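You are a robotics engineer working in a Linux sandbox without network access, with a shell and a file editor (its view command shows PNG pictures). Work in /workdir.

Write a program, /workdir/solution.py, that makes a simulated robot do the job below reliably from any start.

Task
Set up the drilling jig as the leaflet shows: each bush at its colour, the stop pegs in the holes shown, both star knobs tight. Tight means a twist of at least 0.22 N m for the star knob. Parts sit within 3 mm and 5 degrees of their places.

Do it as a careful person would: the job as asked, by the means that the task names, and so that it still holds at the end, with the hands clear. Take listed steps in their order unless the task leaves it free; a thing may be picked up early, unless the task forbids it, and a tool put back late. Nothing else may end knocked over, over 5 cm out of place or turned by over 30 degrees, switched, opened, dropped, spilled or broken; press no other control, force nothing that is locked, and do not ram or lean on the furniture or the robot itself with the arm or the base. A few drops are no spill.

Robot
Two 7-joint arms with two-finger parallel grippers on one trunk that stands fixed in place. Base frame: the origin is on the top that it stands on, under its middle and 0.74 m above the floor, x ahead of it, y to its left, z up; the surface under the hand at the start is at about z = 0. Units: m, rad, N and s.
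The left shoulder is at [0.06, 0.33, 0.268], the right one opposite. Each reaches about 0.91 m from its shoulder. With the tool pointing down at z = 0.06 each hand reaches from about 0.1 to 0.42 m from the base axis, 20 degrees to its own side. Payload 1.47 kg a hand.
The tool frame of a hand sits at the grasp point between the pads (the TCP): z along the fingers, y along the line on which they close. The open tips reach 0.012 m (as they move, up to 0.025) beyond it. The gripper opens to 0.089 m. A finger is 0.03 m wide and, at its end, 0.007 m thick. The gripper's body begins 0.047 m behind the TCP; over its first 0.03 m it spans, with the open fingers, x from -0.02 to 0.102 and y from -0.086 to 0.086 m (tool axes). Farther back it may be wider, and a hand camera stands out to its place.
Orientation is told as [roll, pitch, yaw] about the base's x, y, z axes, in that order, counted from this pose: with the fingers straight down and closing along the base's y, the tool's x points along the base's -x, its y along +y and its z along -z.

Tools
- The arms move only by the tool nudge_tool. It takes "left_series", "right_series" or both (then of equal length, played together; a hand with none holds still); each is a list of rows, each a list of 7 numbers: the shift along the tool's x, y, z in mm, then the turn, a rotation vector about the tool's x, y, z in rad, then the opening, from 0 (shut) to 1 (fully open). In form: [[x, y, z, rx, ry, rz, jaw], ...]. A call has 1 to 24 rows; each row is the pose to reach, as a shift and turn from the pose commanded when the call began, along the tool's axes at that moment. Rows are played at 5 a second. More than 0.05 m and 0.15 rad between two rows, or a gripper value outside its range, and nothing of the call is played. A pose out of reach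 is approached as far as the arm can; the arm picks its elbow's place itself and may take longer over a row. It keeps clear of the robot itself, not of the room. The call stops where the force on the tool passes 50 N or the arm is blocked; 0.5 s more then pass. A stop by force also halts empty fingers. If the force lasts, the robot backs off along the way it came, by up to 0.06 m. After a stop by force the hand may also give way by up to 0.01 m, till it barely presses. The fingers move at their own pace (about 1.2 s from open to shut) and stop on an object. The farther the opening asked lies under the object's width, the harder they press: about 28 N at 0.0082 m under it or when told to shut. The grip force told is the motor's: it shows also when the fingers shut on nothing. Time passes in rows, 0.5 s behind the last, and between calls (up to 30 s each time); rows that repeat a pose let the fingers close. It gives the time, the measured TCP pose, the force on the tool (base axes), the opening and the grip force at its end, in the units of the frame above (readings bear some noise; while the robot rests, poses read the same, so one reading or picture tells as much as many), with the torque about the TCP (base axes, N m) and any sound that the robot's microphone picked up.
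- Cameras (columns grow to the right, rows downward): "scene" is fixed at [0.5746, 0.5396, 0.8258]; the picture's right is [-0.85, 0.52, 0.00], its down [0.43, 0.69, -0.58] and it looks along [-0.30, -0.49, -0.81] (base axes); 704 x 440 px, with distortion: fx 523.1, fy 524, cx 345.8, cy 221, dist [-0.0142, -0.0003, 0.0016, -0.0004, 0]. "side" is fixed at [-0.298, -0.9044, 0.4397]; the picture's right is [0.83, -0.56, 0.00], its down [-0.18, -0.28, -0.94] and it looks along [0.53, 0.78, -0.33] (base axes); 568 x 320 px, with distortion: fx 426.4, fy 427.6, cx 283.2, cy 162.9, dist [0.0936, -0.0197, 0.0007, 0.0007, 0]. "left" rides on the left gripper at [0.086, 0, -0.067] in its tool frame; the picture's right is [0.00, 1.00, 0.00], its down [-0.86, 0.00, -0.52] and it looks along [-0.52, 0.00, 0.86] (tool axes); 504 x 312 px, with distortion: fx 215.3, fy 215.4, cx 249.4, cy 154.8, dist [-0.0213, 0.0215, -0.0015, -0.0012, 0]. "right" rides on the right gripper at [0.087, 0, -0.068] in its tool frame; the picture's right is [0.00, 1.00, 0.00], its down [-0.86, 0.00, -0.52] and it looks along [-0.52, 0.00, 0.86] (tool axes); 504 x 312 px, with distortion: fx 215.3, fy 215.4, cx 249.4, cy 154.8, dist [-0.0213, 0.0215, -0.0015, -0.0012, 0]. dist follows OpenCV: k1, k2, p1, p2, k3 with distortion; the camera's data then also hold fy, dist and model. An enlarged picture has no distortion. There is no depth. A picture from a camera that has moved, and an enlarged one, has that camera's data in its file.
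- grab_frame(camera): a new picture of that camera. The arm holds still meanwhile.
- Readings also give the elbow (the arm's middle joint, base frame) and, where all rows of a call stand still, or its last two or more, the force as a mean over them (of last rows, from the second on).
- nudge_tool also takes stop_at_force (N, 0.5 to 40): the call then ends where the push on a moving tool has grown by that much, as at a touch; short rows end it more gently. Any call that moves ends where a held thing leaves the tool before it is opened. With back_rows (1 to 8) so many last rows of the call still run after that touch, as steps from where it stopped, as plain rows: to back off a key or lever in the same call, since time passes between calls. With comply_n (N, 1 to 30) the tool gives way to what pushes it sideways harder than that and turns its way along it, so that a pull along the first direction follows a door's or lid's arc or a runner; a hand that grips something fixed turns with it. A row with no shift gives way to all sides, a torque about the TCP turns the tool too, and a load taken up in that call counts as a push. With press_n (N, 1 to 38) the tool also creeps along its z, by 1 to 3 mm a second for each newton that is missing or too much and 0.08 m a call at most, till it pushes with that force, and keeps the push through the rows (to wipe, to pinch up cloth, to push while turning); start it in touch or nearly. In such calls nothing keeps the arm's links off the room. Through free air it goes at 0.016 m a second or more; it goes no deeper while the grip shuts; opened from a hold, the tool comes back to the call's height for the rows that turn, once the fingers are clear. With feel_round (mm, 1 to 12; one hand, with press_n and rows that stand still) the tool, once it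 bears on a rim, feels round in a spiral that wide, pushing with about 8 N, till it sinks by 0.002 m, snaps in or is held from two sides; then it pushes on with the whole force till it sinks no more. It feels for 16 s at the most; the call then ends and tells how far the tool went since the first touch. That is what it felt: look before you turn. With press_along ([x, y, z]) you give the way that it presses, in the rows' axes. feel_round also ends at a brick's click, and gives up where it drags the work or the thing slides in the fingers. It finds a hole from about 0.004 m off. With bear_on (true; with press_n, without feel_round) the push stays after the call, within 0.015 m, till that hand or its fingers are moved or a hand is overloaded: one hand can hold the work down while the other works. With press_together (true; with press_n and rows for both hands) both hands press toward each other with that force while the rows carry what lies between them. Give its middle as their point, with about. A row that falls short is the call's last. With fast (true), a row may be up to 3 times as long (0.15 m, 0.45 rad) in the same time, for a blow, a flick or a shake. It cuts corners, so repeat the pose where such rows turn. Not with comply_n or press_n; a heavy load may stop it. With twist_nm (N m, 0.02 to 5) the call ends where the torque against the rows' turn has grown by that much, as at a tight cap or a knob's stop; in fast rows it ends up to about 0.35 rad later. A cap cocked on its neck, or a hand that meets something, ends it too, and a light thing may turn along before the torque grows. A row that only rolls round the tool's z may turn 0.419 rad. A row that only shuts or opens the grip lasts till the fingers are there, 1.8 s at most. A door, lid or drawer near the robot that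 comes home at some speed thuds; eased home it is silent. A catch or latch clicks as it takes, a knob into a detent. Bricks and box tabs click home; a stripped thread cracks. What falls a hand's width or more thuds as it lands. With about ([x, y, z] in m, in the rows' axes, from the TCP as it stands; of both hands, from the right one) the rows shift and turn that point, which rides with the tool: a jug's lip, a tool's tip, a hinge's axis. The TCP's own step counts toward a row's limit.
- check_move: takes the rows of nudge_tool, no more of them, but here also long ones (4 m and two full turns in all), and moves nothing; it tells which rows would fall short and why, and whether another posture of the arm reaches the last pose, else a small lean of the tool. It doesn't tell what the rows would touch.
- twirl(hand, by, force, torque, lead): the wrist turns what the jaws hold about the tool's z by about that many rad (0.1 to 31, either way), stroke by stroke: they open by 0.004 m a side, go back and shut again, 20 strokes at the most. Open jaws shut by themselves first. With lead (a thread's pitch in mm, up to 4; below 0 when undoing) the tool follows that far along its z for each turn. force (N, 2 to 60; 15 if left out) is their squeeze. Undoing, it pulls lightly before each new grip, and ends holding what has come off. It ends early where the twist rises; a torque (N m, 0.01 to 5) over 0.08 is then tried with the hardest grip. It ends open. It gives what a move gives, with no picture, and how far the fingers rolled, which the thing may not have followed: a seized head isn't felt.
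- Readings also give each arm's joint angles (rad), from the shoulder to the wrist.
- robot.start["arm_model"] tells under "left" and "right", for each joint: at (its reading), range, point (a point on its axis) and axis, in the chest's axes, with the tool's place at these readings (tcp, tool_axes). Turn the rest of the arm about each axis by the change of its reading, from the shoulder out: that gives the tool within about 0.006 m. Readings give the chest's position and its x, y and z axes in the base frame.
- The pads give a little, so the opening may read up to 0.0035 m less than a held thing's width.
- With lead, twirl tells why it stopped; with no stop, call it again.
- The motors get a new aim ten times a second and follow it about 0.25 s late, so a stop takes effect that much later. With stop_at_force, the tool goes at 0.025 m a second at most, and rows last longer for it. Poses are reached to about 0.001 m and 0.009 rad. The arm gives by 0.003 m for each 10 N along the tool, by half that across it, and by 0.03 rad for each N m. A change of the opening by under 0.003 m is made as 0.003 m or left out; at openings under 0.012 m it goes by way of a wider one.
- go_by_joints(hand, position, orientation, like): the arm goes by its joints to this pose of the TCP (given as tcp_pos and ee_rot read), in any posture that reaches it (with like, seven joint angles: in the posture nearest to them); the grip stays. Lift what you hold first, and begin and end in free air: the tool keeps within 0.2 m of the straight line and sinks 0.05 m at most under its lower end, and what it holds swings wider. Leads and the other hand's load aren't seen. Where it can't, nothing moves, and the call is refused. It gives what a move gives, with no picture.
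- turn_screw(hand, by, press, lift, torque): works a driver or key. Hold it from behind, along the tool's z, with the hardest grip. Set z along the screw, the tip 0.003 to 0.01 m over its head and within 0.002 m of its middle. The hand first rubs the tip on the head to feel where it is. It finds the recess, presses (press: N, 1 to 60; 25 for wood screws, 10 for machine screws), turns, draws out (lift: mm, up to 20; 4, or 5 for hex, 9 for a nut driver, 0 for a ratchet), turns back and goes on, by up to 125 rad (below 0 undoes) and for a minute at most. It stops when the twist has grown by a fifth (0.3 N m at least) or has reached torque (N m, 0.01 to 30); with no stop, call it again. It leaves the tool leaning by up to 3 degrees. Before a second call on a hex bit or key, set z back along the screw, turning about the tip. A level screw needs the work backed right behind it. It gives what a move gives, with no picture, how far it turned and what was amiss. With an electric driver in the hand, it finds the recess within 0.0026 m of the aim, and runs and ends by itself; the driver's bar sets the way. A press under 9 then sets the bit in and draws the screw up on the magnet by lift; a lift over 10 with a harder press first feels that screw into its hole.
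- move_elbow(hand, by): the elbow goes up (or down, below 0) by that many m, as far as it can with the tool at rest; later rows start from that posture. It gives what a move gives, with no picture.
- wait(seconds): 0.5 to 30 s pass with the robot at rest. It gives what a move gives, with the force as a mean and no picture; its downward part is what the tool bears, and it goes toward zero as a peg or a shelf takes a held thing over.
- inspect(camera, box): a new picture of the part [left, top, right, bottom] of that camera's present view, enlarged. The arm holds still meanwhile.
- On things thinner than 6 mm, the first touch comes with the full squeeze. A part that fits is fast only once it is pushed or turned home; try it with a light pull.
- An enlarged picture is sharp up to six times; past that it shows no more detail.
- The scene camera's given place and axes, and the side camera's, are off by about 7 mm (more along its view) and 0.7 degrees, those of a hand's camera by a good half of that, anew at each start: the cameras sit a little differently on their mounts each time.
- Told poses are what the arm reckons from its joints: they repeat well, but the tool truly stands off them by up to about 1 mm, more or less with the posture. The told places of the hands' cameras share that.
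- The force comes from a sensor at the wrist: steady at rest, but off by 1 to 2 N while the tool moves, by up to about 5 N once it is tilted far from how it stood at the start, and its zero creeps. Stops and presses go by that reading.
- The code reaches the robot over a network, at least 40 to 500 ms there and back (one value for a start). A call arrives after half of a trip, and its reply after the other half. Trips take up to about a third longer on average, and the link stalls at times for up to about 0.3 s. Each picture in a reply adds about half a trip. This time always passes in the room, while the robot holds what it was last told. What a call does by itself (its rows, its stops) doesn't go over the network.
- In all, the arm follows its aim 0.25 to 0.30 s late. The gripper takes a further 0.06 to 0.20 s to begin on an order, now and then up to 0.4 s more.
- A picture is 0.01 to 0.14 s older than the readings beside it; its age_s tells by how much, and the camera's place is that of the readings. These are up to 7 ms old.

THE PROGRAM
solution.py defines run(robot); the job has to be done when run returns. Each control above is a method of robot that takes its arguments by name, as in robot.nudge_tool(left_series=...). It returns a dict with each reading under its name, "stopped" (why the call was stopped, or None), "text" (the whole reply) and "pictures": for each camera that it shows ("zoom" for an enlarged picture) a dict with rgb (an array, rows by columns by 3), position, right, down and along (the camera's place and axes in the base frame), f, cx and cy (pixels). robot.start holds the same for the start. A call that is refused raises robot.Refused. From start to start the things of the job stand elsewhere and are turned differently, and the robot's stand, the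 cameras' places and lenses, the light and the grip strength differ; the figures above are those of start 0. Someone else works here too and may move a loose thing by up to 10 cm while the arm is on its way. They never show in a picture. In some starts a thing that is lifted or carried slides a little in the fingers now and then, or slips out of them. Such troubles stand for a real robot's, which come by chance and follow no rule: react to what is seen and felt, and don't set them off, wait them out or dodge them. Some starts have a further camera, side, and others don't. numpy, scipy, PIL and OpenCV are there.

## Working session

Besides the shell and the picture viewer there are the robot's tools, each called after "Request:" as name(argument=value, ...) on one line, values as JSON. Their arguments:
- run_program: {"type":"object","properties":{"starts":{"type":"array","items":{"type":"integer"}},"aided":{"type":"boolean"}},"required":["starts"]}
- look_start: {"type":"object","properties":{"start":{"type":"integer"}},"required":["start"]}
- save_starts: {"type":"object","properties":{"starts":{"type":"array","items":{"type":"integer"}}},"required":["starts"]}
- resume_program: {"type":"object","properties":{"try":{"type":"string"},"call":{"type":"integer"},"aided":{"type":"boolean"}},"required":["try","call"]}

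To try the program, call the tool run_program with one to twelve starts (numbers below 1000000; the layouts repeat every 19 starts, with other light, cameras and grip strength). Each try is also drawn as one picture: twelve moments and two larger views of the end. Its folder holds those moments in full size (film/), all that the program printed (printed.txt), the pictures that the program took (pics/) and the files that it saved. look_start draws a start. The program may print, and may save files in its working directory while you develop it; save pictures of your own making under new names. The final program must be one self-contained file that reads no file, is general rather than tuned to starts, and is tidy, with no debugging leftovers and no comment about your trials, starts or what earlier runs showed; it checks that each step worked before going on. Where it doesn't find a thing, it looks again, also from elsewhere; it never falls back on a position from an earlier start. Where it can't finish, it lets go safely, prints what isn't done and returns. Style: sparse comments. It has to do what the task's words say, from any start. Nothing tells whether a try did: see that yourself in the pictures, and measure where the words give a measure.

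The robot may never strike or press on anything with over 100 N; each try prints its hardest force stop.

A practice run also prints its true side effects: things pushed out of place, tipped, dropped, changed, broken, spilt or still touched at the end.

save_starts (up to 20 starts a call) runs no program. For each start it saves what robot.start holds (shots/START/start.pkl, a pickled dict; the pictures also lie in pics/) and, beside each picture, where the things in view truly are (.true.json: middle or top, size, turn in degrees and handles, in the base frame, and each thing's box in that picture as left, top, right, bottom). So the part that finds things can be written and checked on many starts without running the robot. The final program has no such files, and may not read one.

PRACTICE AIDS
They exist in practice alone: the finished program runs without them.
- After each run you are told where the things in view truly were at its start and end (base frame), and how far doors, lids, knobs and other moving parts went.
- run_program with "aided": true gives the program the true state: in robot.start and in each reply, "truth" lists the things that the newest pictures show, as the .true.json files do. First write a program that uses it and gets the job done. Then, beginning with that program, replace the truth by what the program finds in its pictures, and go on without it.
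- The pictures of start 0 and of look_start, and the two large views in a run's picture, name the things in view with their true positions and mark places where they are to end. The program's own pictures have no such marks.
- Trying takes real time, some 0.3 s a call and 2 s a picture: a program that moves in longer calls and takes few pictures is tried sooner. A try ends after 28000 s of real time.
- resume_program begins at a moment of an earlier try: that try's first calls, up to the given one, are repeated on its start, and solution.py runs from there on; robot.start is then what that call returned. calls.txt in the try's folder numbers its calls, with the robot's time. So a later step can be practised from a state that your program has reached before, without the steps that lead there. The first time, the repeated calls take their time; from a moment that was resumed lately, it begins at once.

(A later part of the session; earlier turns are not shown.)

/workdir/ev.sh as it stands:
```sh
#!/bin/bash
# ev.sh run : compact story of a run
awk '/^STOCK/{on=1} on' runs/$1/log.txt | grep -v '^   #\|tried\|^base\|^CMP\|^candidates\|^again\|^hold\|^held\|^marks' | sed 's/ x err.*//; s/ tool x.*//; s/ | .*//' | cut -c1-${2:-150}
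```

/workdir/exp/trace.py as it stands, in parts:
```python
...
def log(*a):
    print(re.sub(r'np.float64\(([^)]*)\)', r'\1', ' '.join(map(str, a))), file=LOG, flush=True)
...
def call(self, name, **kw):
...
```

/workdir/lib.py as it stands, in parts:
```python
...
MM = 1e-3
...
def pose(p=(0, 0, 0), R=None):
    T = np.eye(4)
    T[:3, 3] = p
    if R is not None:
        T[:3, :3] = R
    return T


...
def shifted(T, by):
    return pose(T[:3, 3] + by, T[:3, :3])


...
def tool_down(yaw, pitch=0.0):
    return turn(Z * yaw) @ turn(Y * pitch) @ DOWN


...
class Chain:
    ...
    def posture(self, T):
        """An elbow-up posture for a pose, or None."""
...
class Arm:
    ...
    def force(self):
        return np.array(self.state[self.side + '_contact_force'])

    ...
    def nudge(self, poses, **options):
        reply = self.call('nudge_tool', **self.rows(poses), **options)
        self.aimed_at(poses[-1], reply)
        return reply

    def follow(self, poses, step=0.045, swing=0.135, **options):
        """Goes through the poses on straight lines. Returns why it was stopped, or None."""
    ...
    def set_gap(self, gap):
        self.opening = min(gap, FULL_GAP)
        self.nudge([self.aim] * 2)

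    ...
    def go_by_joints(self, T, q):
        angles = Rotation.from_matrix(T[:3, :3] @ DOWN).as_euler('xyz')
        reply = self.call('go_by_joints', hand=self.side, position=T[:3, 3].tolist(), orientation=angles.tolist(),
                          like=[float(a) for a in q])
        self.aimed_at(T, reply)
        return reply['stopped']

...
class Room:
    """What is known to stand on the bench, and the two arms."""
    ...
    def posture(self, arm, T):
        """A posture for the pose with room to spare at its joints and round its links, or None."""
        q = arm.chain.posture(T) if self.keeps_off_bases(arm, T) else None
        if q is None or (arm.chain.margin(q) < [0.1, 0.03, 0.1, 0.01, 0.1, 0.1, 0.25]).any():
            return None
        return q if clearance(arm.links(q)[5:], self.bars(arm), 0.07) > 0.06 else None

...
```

```bash
cd /workdir && ./ev.sh 022_start158 170 | awk '/STEP peg/{on=1} on' | grep -v "refused" | uniq | head -50; echo ==== 167; sed -n '/^STEP fence (32, 0, 5) 0/,/^STEP riser/p' runs/022_start167/log.txt | grep -v "check_move\|candidates\|tried" | cut -c1-210 | tail -100
```

```text
STEP peg (-42, 80, 4) 0
plans peg 24 0.53 l g0.00 lean0.00 gap36 r0.606 tw1.1
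TROUBLE the stop peg could not be lifted
STEP peg (-42, 80, 4) 1
FOUND peg 0.71 [ 349.569 -202.917   22.95 ] tilt 0 yaw 0
      truth [([349.0, -203.0, 16.0], 0), ([350.0, -266.0, 16.0], 0)]
plans peg 24 0.53 l g0.00 lean0.00 gap36 r0.607 tw1.1
>> probe peg [-0.351 -0.369  7.482] depth 6.5
>> in peg [-0.351 -0.369  7.482] 7.5
>> seen peg 0.89 0.87 [-0.044 -0.07   1.152] 0.2 -0.0
>> pressed peg -0.1 [ 0.638 -0.209 -0.059]
>> seen peg 0.84 0.87 [ 0.003 -0.155  0.778] 0.5 0.0
RESULT ok peg
STEP peg (-42, -40, 4) 0
plans peg 20 0.16 r g0.00 lean0.00 gap36 r0.297 tw-0.2
DROPPED peg from [ 351.551 -275.803  153.703] [-0.098  0.995 -0.   ]
TROUBLE dropped for practice
STEP peg (-42, -40, 4) 1
FOUND peg 0.73 [ 333.114 -303.65    10.976] tilt 89 yaw 81
      truth [([313.0, 230.0, 20.0], 0), ([331.0, -310.0, 11.0], 90)]
plans peg 6 4.04 r g2.03 lean0.90 gap36 r0.276 tw-1.9
>> set down [0.081 0.305 1.27 ]
STEP peg (-42, -40, 4) 2
plans peg 6 4.07 r g2.03 lean0.90 gap36 r0.277 tw-1.9
>> set down [0.183 0.132 0.665]
STEP peg (-42, -40, 4) 3
plans peg 6 4.05 r g2.03 lean0.90 gap36 r0.277 tw-1.9
>> set down [-0.095  0.257  3.274]
TROUBLE there is no place to set the stop peg down
STEP peg (-42, -40, 4) 4
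FOUND peg 0.72 [ 335.022 -300.545   11.037] tilt 89 yaw 81
      truth [([313.0, 230.0, 20.0], 0), ([333.0, -308.0, 11.0], 90)]
plans peg 6 4.04 r g2.03 lean0.90 gap36 r0.278 tw-1.9
STEP peg (-42, -40, 4) 5
plans peg 6 4.08 r g2.03 lean0.90 gap36 r0.278 tw-1.9
>> set down [-0.157 -0.184  0.199]
STEP peg (-42, -40, 4) 6
plans peg 6 4.06 r g2.03 lean0.90 gap36 r0.278 tw-1.9
>> set down [ 0.105 -0.08   0.087]
STEP peg (-42, -40, 4) 7
plans peg 6 4.06 r g2.03 lean0.90 gap36 r0.278 tw-1.9
>> set down [ 0.275 -0.512  3.464]
TROUBLE there is no place to set the stop peg down
STEP peg (-42, -40, 4) 8
>> set down [-0.125 -0.012  3.464]
TROUBLE there is no place to set the stop peg down
RESULT FAILED peg the stop peg could not be put in its place
>> set down [-0.425 -0.212  3.464]
real time 3658.830510377884 cpu 234.591999865
==== 167
   #164 r picture 59 bring.has_slid zoom 1.0
held fence 0.66 [ 2.478 -0.259 -1.656] [-0.113 -6.911  0.211] across 0.63 along -2.92
   #166 r nudge_tool 1.1s t=317.4 1  p [387.6 -55.3 103.7] F [ 0.1 -0.3  0.1] gap 17.9 
   #168 r picture 60 bring.has_slid zoom 1.0
held fence 0.56 [ 0.178 -0.036  0.322] [-0.026  1.153  0.01 ] across 0.36 along 0.1
   #169 r picture 61 bring.bring zoom 2.4
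base 0.98 [ 0.028  0.084 -0.071] 0.02
   #170 r nudge_tool 1.0s t=318.6 1  p [386.7 -54.5  99. ] F [ 0.2 -0.3  0.2] gap 17.9 
   #171 r nudge_tool 2.5s t=320.8 4 {'stop_at_force': 4} p [386.9 -55.   67.9] F [-0.2 -0.3  0.4] gap 17.9 stopped in row 4 (right hand): touch [line]
TROUBLE the fence met something over its seat
   #172 l wait 1.5s t=322.1 0 {'seconds': 0.7} p [200.2 330.5 560.3] F [-0.1 -0.2  0.1] gap 36.1 
   #173 r wait 1.3s t=323.4 0 {'seconds': 0.7} p [387.1 -55.   68.1] F [-0.1 -0.5  0.4] gap 17.9 
   #174 r nudge_tool 1.1s t=324.4 2  p [387.1 -55.   68.1] F [ 0.  -0.5  0.4] gap 17.9 
   #175 r nudge_tool 4.1s t=328.0 8 {'stop_at_force': 25} p [387.  -55.2 143.8] F [ 0.3 -0.2 -0.2] gap 17.9 
STEP fence (32, 0, 5) 2
   #177 r nudge_tool 1.0s t=328.9 1  p [387.3 -55.4 104. ] F [ 0.  -0.3  0.3] gap 17.9 
   #179 r picture 62 bring.has_slid zoom 1.0
held fence 0.64 [ 0.094 -0.079  0.223] [-0.04  -0.234  0.046] across 0.24 along 0.09
   #180 r picture 63 bring.bring zoom 2.4
base 0.98 [ 0.125  0.04  -0.095] -0.0
   #181 r nudge_tool 1.0s t=330.2 1  p [387.3 -55.5  99.2] F [ 0.4 -0.4  0.3] gap 17.9 
   #182 r nudge_tool 2.5s t=332.4 4 {'stop_at_force': 4} p [386.9 -55.1  67. ] F [ 0.4 -0.4  0.1] gap 17.9 stopped in row 4 (right hand): touch [line]
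TROUBLE the fence met something over its seat
   #183 l wait 1.6s t=333.7 0 {'seconds': 0.7} p [200.2 330.5 560.3] F [-0.1 -0.2 -0.1] gap 36.1 
   #184 r wait 1.3s t=335.0 0 {'seconds': 0.7} p [387.  -55.1  67.1] F [ 0.3 -0.5  0.1] gap 17.9 
   #185 r nudge_tool 1.1s t=336.0 2  p [387.  -55.1  67.1] F [ 0.3 -0.3 -0.1] gap 17.9 
   #186 r nudge_tool 4.0s t=339.6 8 {'stop_at_force': 25} p [386.8 -55.4 142.8] F [ 0.3 -0.3  0.1] gap 17.9 
STEP fence (32, 0, 5) 3
   #188 r nudge_tool 1.0s t=340.6 1  p [386.9 -56.  150.3] F [ 0.3 -0.4  0. ] gap 17.9 
   #189 r go_by_joints 2.4s t=342.9 0  p [180.6  -5.6 149.8] F [ 0.4 -0.3  0.2] gap 17.9 q [ 1.17 -0.42  0.02  2.73  0.11  0.68 -0.47] 
   #190 r nudge_tool 1.5s t=344.8 2  p [179.6  -5.  101.6] F [ 0.4 -0.3  0.2] gap 17.9 
   #192 r picture 64 set_down.has_slid zoom 1.0
held fence 0.73 [0.997 0.186 0.717] [ 0.117  3.346 -0.447] across 1.23 along -0.19
   #193 r nudge_tool 2.9s t=347.8 6 {'stop_at_force': 4} p [179.7  -5.   46.6] F [-0.1 -0.9  1.9] gap 17.9 
   #194 r nudge_tool 1.7s t=349.0 9 {'stop_at_force': 2.5} p [179.8  -5.   46.6] F [ 0.3 -0.2  0.5] gap 17.9 stopped in row 3 (right hand): touch [line]
>> set down [-0.009  0.522  4.721]
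   #195 r nudge_tool 1.2s t=350.0 2  p [179.8  -5.3 106.1] F [ 0.4  0.  -0.1] gap 17.9 
   #197 r nudge_tool 1.2s t=351.0 1  p [180.   -5.  149.6] F [ 0.3 -0.2  0. ] gap 17.9 
   #198 r go_by_joints 2.7s t=353.2 0  p [185.   -2.  150.4] F [ 0.4 -0.3  0.2] gap 17.9 q [ 1.14 -0.3   0.02  2.58  0.14  0.85 -1.64] 
   #199 r nudge_tool 1.3s t=354.4 2  p [185.2  -2.4 102.3] F [ 0.3 -0.3  0.4] gap 17.9 
   #201 r picture 65 set_down.has_slid zoom 1.0
held fence 0.97 [0.258 0.013 1.874] [ 0.047  2.512 -0.057] across 1.49 along 1.16
   #202 r nudge_tool 3.3s t=357.3 6 {'stop_at_force': 4} p [184.1  -1.8  48.6] F [ 0.4 -0.3  0.2] gap 17.9 
   #203 r nudge_tool 1.7s t=359.0 8 {'stop_at_force': 2.5} p [184.1  -1.7  45.1] F [ 0.1 -0.4  0.4] gap 17.9 stopped in row 5 (right hand): touch [line]
>> set down [-0.43   0.757  1.14 ]
   #204 r nudge_tool 1.1s t=360.2 2  p [184.5  -1.5  45.1] F [ 0.3 -0.3  0.1] gap 25.3 
   #205 r nudge_tool 1.9s t=362.8 4 {'stop_at_force': 6} p [186.3  -3.   74.7] F [ 0.3 -0.3  0.2] gap 25.3 
   #206 r nudge_tool 0.9s t=364.0 3  p [191.2  -6.  164. ] F [ 0.3 -0.3  0.2] gap 25.3 
   #207 r nudge_tool 0.9s t=365.4 2  p [191.3  -5.8 164. ] F [ 0.2 -0.4 -0.1] gap 48.1 
STEP fence (32, 0, 5) 4
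plans fence 64 0.12 l g0.00 lean0.00 gap32 r0.351 tw0.8 | 0.07 r g0.00 lean0.00 gap32 r0.351 tw-1.7 | 0.08 r g0.00 lean0.00 gap32 r0.351 tw1.5
   #208 r go_by_joints 2.8s t=369.5 0  p [ 199.7 -330.   559.8] F [ 0.4 -0.5  0.3] gap 48.1 q [ 0.01 -0.7  -0.    1.57  0.    2.27  0.  ] 
   #209 l go_by_joints 2.0s t=371.9 0  p [180.    0.6 162.6] F [ 0.1 -0.2 -0.2] gap 36.1 q [ 1.18 -0.31  0.04  2.56  0.02  0.9   0.76] 
   #211 l nudge_tool 1.0s t=373.4 2  p [180.3   0.6 163.6] F [-0.1  0.  -0.2] gap 52.0 
   #212 l picture 66 pick.look_again zoom 1.2
again fence 0.82 [-0.398  0.394  1.514] 2.7
   #213 l nudge_tool 3.9s t=379.4 12 {'stop_at_force': 5} p [181.9   0.5  44.7] F [ 0.2  0.  -0.2] gap 32.0 
   #214 l nudge_tool 1.6s t=381.0 2  p [181.8  -0.5  45. ] F [ 0.2 -0.1 -0.1] gap 17.9 
   #215 l picture 67 pick.note_hold zoom 1.0
hold fence 0.54 0.53 [ 0.977  0.108 -0.002] [-0.062  1.192  0.352]
   #216 l nudge_tool 1.9s t=382.7 3 {'stop_at_force': 35} p [181.5   0.3  66.6] F [ 0.3  0.  -0.8] gap 17.9 
   #217 l nudge_tool 1.3s t=383.7 2  p [183.4  -1.  106.6] F [ 0.3 -0.1 -0.8] gap 17.9 
   #219 l nudge_tool 1.0s t=384.7 1  p [183.4  -0.4 150. ] F [ 0.1 -0.4 -0.7] gap 17.9 
   #220 l go_by_joints 2.8s t=387.1 0  p [387.8 -50.2 149.6] F [ 0.1 -0.2 -0.7] gap 17.9 q [ 0.85  0.21  0.01  2.01 -0.03  0.95 -0.68] 
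   #221 l nudge_tool 1.0s t=387.9 1  p [387.7 -50.4 106.9] F [ 0.5  0.  -0.7] gap 17.9 
   #223 l picture 68 bring.has_slid zoom 1.0
held fence 0.8 [-5.055 -0.158  1.383] [ 0.342  0.857 -0.102] across 2.58 along 4.57
   #225 l nudge_tool 0.9s t=389.0 1  p [387.4 -56.1 107.8] F [ 0.4  0.1 -0.9] gap 17.9 
   #227 l picture 69 bring.has_slid zoom 1.0
held fence 0.8 [-0.027 -0.021  0.63 ] [ 0.295  0.23  -0.021] across 0.44 along 0.45
   #228 l picture 70 bring.bring zoom 2.1
base 0.97 [-0.056 -0.312 -0.023] -0.0
   #229 l nudge_tool 1.0s t=390.2 1  p [387.4 -55.7 102.2] F [ 0.2 -0.1 -0.9] gap 17.9 
   #230 l nudge_tool 2.3s t=392.4 4 {'stop_at_force': 4} p [387.4 -55.8  65.4] F [ 0.2 -0.1 -0.7] gap 17.9 
   #231 l nudge_tool 1.0s t=393.4 2  p [387.3 -55.8  65.7] F [ 0.1  0.  -0.5] gap 17.9 
   #232 l nudge_tool 1.5s t=394.9 8 {'stop_at_force': 3} p [387.7 -55.6  61.2] F [ 0.3  0.5 -0.1] gap 17.9 stopped in row 4 (left hand): touch [line]
   #233 l nudge_tool 1.1s t=395.9 2  p [387.6 -55.7  61.3] F [ 0.1  0.4 -0.4] gap 17.9 
   #234 l nudge_tool 1.1s t=396.9 2  p [387.7 -55.5  61. ] F [-0.4  2.   1.5] gap 17.9 
   #235 l nudge_tool 1.3s t=398.1 2  p [387.5 -55.1  60.3] F [-0.5  1.6  2. ] gap 17.9 
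   #236 l nudge_tool 1.1s t=399.1 2  p [387.4 -55.   60.2] F [-1.4  2.7  4.4] gap 17.9 
   #237 l nudge_tool 1.2s t=400.1 2  p [386.8 -54.4  57.2] F [ 1.9 -2.  -1.1] gap 17.9 
   #238 l nudge_tool 1.1s t=401.1 2  p [386.9 -54.4  57.1] F [ 0.9 -0.5 -0.4] gap 17.9 
   #239 l nudge_tool 1.6s t=402.6 4 {'stop_at_force': 3} p [386.9 -54.7  49.8] F [ 0.4  0.  -0.4] gap 17.9 
   #240 l nudge_tool 1.2s t=403.6 2  p [387.1 -55.   49.8] F [ 0.1 -0.5  1.6] gap 17.9 
   #241 l nudge_tool 1.3s t=404.6 2  p [387.3 -55.1  49.8] F [-1.   2.4  5.4] gap 17.9 
   #242 l nudge_tool 1.5s t=405.6 2  p [387.3 -55.1  49.7] F [-1.   0.2  5.2] gap 17.9 
   #243 l nudge_tool 1.4s t=406.6 2  p [387.1 -55.   49.6] F [ 0.1 -0.1  5.4] gap 17.9 
   #244 l nudge_tool 1.5s t=407.7 2  p [387.1 -55.   49.6] F [-0.3  0.5  7.1] gap 17.9 
>> probe fence [-0.168  0.986  0.117] depth 12.9 tool x [ 0.002 -0.999]
   #245 l nudge_tool 1.3s t=408.7 2  p [387.  -54.8  50. ] F [ 0.6 -0.4 -0.8] gap 17.9 
>> in fence [-0.268  1.186  0.517] 0.1 x err -1.19 y err 0.27
   #246 l nudge_tool 1.0s t=409.9 2  p [387.  -54.9  50. ] F [ 0.1 -0.1 -0.2] gap 25.3 
   #247 l nudge_tool 1.8s t=411.7 3 {'stop_at_force': 6} p [387.3 -56.2  80.4] F [ 0.3 -0.2 -0.3] gap 25.3 
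   #248 l nudge_tool 0.7s t=412.7 2  p [387.6 -59.7 169.1] F [ 0.5  0.1 -0.3] gap 25.3 
   #249 l nudge_tool 1.2s t=414.4 2  p [388.1 -60.1 169.8] F [ 0.4 -0.4 -0.1] gap 48.1 
   #250 l picture 71 settle.find_in_seat zoom 1.1
base 0.94 [ 0.331 -0.442  0.115] 0.02
>> seen fence 0.91 0.65 [ 0.225  0.06  -0.066] 0.7 -0.2
RESULT ok fence
STEP riser (10, 100, 18.0) 0
```

```bash
cd /workdir && cat mk edit.py; cat > exp/e20.py <<'E'
def run(robot):
    room = Room(robot); arm = room.arms[0]
    def washers():
        r = arm.call('grab_frame', camera='left')
        return [np.array(t['centre']) for t in r['truth'] if t['name'] == 'wide washer' and t['tilt'] in (0, 180)]
    def over(p, z, yaw=np.pi):
        return pose((p[0], p[1], z), tool_down(yaw))
    arm.follow([shifted(arm.T, Z * 0.1)])
    T = over((0.29, 0.33), 0.25); arm.go_by_joints(T, arm.chain.posture(T))
    w = max(washers(), key=lambda p: p[1]); log('washer', w)
    arm.set_gap(0.038); arm.follow([over(w, 0.1)]); arm.follow([over(w, w[2] + 0.0215)], step=0.01, stop_at_force=5); arm.set_gap(0.013)
    arm.follow([over(w, 0.1)], step=0.02)
    spot = np.array([0.25, 0.44, 0])
    rng = np.random.default_rng(1)
    def put():
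        arm.follow([over(spot, 0.06)]); arm.follow([over(spot, 0.027)], step=0.01, stop_at_force=3); arm.set_gap(0.038); arm.follow([over(spot, 0.1)])
    arm.follow([over(spot, 0.1)]); put()
    variants_ = [(0, 0), (0, 20), (5, 20), (10, 20), (5, 13), (10, 13), (16, 13)]
    for i in range(35):
        extra, opening = variants_[i % 7]
        ws = [p for p in washers() if p[2] < 0.003]
        if not ws or np.linalg.norm(ws[0] - spot) > 0.06: log('LOST', ws); break
        yaw = np.pi + rng.uniform(-1, 1); p = ws[0] + [*rng.normal(0, 0.0005, 2), 0]
        arm.set_gap(0.038); arm.follow([over(p, 0.06, yaw)]); arm.follow([over(p, 0.026, yaw)], step=0.01, stop_at_force=5)
        arm.follow([over(p, 0.022, yaw)], step=0.0005, stop_at_force=2); z0 = arm.T[2, 3]
        if extra: arm.follow([shifted(arm.aim, -Z * extra * MM)], step=0.003)
        z1, f1 = arm.T[2, 3], arm.force[2]
        arm.set_gap(opening * MM); g1, z2, f2 = arm.gap, arm.T[2, 3], arm.force.copy()
        s = arm.follow([over(p, 0.05, yaw)], step=0.01, stop_at_force=35); arm.nudge([arm.aim] * 2)
        log('TRIAL', extra, opening, 'touch %.1f pressed %.1f (%.1f N) closed %.1f' % (z0 * 1e3, z1 * 1e3, f1, z2 * 1e3), f2, 'gap %.1f -> %.1f' % (g1 * 1e3, arm.gap * 1e3), s)
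        if arm.gap > 0.0215: put()
        else: arm.set_gap(0.038); arm.follow([over(p, 0.1)])
    arm.follow([shifted(arm.aim, Z * 0.1)])
E
./mk exp/trace.py exp/e20.py
```

```text
#!/bin/bash
cd /workdir
python3 - "$@" <<'PY'
import sys,glob
parts=[open(f).read().strip('\n') for f in sorted(glob.glob('src/*.py'))]
open('lib.py','w').write('\n\n\n'.join(parts)+'\n')
parts+=[open(f).read().strip('\n') for f in sys.argv[1:]]
open('solution.py','w').write('\n\n\n'.join(parts)+'\n')
PY
python3 -m py_compile solution.py && wc -l solution.py
def sub(f,*pairs):
    s=open(f).read()
    for a,b in zip(pairs[::2],pairs[1::2]):
        assert s.count(a)==1,(f,a,s.count(a))
        s=s.replace(a,b)
    open(f,'w').write(s)
2196 solution.py
```

Request:
run_program(starts=[3,22,41,60], aided=true)

```text
start 3: the program ran to its end; ended at 603 s after 425 calls; force stops 17, the hardest at 221 N; side effects: none; picture: runs/023_start3/film.png
truly, at the start (base frame, m): pinned fence middle [0.59, -0.402, 0.019], turned -165.0 degrees; red drill bush middle [0.398, -0.235, 0.022], turned -90.0 degrees; yellow drill bush middle [0.344, -0.164, 0.013], turned 113.0 degrees; green drill bush middle [0.361, -0.329, 0.013], turned -176.0 degrees; blue drill bush middle [0.405, -0.103, 0.013], turned 126.0 degrees; guide bar middle [0.397, 0.351, 0.027], turned -95.0 degrees; riser block middle [0.542, 0.307, 0.015], turned 152.0 degrees; wide washer middle [0.277, 0.337, 0.023], turned -51.0 degrees; brass stop peg middle [0.294, -0.315, 0.016], turned 148.0 degrees; riser block middle [0.192, 0.161, 0.015], turned -80.0 degrees; wide washer middle [0.308, 0.3, 0.023], turned -51.0 degrees; brass stop peg middle [0.325, -0.241, 0.016], turned -41.0 degrees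; star knob middle [0.204, -0.02, 0.013], turned 121.0 degrees; star knob middle [0.199, -0.155, 0.013], turned 156.0 degrees; bush holder middle [0.422, -0.255, 0.011], turned -90.0 degrees; washer holder middle [0.293, 0.319, 0.013], turned -51.0 degrees
truly, at the end (base frame, m): pinned fence middle [0.59, -0.402, 0.019], turned -165.0 degrees; red drill bush middle [0.398, -0.235, 0.022], turned -90.0 degrees; yellow drill bush middle [0.344, -0.164, 0.013], turned 113.0 degrees; green drill bush middle [0.361, -0.329, 0.013], turned -176.0 degrees; blue drill bush middle [0.405, -0.103, 0.013], turned 126.0 degrees; guide bar middle [0.397, 0.351, 0.027], turned -95.0 degrees; riser block middle [0.542, 0.307, 0.015], turned 152.0 degrees; wide washer middle [0.246, 0.443, 0.001], turned 27.0 degrees; brass stop peg middle [0.294, -0.315, 0.016], turned 148.0 degrees; riser block middle [0.192, 0.161, 0.015], turned -80.0 degrees; wide washer middle [0.308, 0.3, 0.023], turned -51.0 degrees; brass stop peg middle [0.325, -0.241, 0.016], turned -41.0 degrees; star knob middle [0.204, -0.02, 0.013], turned 121.0 degrees; star knob middle [0.199, -0.155, 0.013], turned 156.0 degrees; washer holder middle [0.292, 0.319, 0.013], turned -51.0 degrees; bar rest middle [0.397, 0.351, 0.01], turned -95.0 degrees

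start 22: the program ran to its end; ended at 699 s after 437 calls; force stops 15, the hardest at 84 N; side effects: none; picture: runs/023_start22/film.png
truly, at the start (base frame, m): pinned fence middle [0.59, -0.402, 0.019], turned -165.0 degrees; red drill bush middle [0.398, -0.235, 0.022], turned -90.0 degrees; yellow drill bush middle [0.344, -0.164, 0.013], turned 113.0 degrees; green drill bush middle [0.361, -0.329, 0.013], turned -176.0 degrees; blue drill bush middle [0.405, -0.103, 0.013], turned 126.0 degrees; guide bar middle [0.397, 0.351, 0.027], turned -95.0 degrees; riser block middle [0.542, 0.307, 0.015], turned 152.0 degrees; wide washer middle [0.277, 0.337, 0.023], turned -51.0 degrees; brass stop peg middle [0.294, -0.315, 0.016], turned 148.0 degrees; riser block middle [0.192, 0.161, 0.015], turned -80.0 degrees; wide washer middle [0.308, 0.3, 0.023], turned -51.0 degrees; brass stop peg middle [0.325, -0.241, 0.016], turned -41.0 degrees; star knob middle [0.204, -0.02, 0.013], turned 121.0 degrees; star knob middle [0.199, -0.155, 0.013], turned 156.0 degrees; bush holder middle [0.422, -0.255, 0.011], turned -90.0 degrees; leaflet middle [0.611, -0.007, 0.133], turned -93.0 degrees
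truly, at the end (base frame, m): pinned fence middle [0.59, -0.402, 0.019], turned -165.0 degrees; red drill bush middle [0.398, -0.235, 0.022], turned -90.0 degrees; yellow drill bush middle [0.344, -0.164, 0.013], turned 113.0 degrees; green drill bush middle [0.361, -0.329, 0.013], turned -176.0 degrees; blue drill bush middle [0.405, -0.103, 0.013], turned 126.0 degrees; riser block middle [0.542, 0.307, 0.015], turned 152.0 degrees; wide washer middle [0.248, 0.437, 0.001], turned -54.0 degrees; brass stop peg middle [0.294, -0.315, 0.016], turned 148.0 degrees; riser block middle [0.192, 0.161, 0.015], turned -80.0 degrees; wide washer middle [0.308, 0.3, 0.023], turned -51.0 degrees; brass stop peg middle [0.325, -0.241, 0.016], turned -41.0 degrees; star knob middle [0.204, -0.02, 0.013], turned 121.0 degrees; star knob middle [0.199, -0.155, 0.013], turned 156.0 degrees; washer holder middle [0.293, 0.319, 0.013], turned -51.0 degrees; bush holder middle [0.422, -0.255, 0.011], turned -90.0 degrees; leaflet middle [0.611, -0.007, 0.133], turned -93.0 degrees

start 41: the program ran to its end; ended at 675 s after 429 calls; force stops 12, the hardest at 60 N; side effects: none; picture: runs/023_start41/film.png
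truly, at the start (base frame, m): pinned fence middle [0.59, -0.402, 0.019], turned -165.0 degrees; red drill bush middle [0.398, -0.235, 0.022], turned -90.0 degrees; yellow drill bush middle [0.344, -0.164, 0.013], turned 113.0 degrees; green drill bush middle [0.361, -0.329, 0.013], turned -176.0 degrees; blue drill bush middle [0.405, -0.103, 0.013], turned 126.0 degrees; guide bar middle [0.397, 0.351, 0.027], turned -95.0 degrees; riser block middle [0.542, 0.307, 0.015], turned 152.0 degrees; wide washer middle [0.277, 0.337, 0.023], turned -51.0 degrees; brass stop peg middle [0.294, -0.315, 0.016], turned 148.0 degrees; riser block middle [0.192, 0.161, 0.015], turned -80.0 degrees; wide washer middle [0.308, 0.3, 0.023], turned -51.0 degrees; brass stop peg middle [0.325, -0.241, 0.016], turned -41.0 degrees; star knob middle [0.204, -0.02, 0.013], turned 121.0 degrees; star knob middle [0.199, -0.155, 0.013], turned 156.0 degrees; bush holder middle [0.422, -0.255, 0.011], turned -90.0 degrees; leaflet middle [0.611, -0.007, 0.133], turned -93.0 degrees
truly, at the end (base frame, m): pinned fence middle [0.59, -0.402, 0.019], turned -165.0 degrees; red drill bush middle [0.398, -0.235, 0.022], turned -90.0 degrees; yellow drill bush middle [0.344, -0.164, 0.013], turned 113.0 degrees; green drill bush middle [0.361, -0.329, 0.013], turned -176.0 degrees; blue drill bush middle [0.405, -0.103, 0.013], turned 126.0 degrees; guide bar middle [0.397, 0.351, 0.027], turned -95.0 degrees; riser block middle [0.542, 0.307, 0.015], turned 152.0 degrees; wide washer middle [0.246, 0.438, 0.001], turned -177.0 degrees; brass stop peg middle [0.294, -0.315, 0.016], turned 148.0 degrees; riser block middle [0.192, 0.161, 0.015], turned -80.0 degrees; wide washer middle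 [0.308, 0.3, 0.023], turned -51.0 degrees; brass stop peg middle [0.325, -0.241, 0.016], turned -41.0 degrees; star knob middle [0.204, -0.02, 0.013], turned 121.0 degrees; star knob middle [0.199, -0.155, 0.013], turned 156.0 degrees; washer holder middle [0.293, 0.319, 0.013], turned -51.0 degrees; bar rest middle [0.397, 0.351, 0.01], turned -95.0 degrees

start 60: the program ran to its end; ended at 724 s after 435 calls; force stops 10, the hardest at 360 N; side effects: none; picture: runs/023_start60/film.png
truly, at the start (base frame, m): pinned fence middle [0.59, -0.402, 0.019], turned -165.0 degrees; red drill bush middle [0.398, -0.235, 0.022], turned -90.0 degrees; yellow drill bush middle [0.344, -0.164, 0.013], turned 113.0 degrees; green drill bush middle [0.361, -0.329, 0.013], turned -176.0 degrees; blue drill bush middle [0.405, -0.103, 0.013], turned 126.0 degrees; guide bar middle [0.397, 0.351, 0.027], turned -95.0 degrees; riser block middle [0.542, 0.307, 0.015], turned 152.0 degrees; wide washer middle [0.277, 0.337, 0.023], turned -51.0 degrees; brass stop peg middle [0.294, -0.315, 0.016], turned 148.0 degrees; riser block middle [0.192, 0.161, 0.015], turned -80.0 degrees; wide washer middle [0.308, 0.3, 0.023], turned -51.0 degrees; brass stop peg middle [0.325, -0.241, 0.016], turned -41.0 degrees; star knob middle [0.204, -0.02, 0.013], turned 121.0 degrees; star knob middle [0.199, -0.155, 0.013], turned 156.0 degrees; leaflet middle [0.611, -0.007, 0.133], turned -93.0 degrees; bush holder middle [0.422, -0.255, 0.011], turned -90.0 degrees
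truly, at the end (base frame, m): pinned fence middle [0.59, -0.402, 0.019], turned -165.0 degrees; red drill bush middle [0.398, -0.235, 0.022], turned -90.0 degrees; yellow drill bush middle [0.344, -0.164, 0.013], turned 113.0 degrees; green drill bush middle [0.361, -0.329, 0.013], turned -176.0 degrees; blue drill bush middle [0.405, -0.103, 0.013], turned 126.0 degrees; guide bar middle [0.397, 0.351, 0.027], turned -95.0 degrees; riser block middle [0.542, 0.307, 0.015], turned 152.0 degrees; wide washer middle [0.25, 0.439, 0.001], turned 172.0 degrees; brass stop peg middle [0.294, -0.315, 0.016], turned 148.0 degrees; riser block middle [0.192, 0.161, 0.015], turned -80.0 degrees; wide washer middle [0.308, 0.3, 0.023], turned -51.0 degrees; brass stop peg middle [0.325, -0.241, 0.016], turned -41.0 degrees; star knob middle [0.204, -0.02, 0.013], turned 121.0 degrees; star knob middle [0.199, -0.155, 0.013], turned 156.0 degrees; washer holder middle [0.293, 0.319, 0.013], turned -51.0 degrees; bar rest middle [0.397, 0.351, 0.01], turned -95.0 degrees
```

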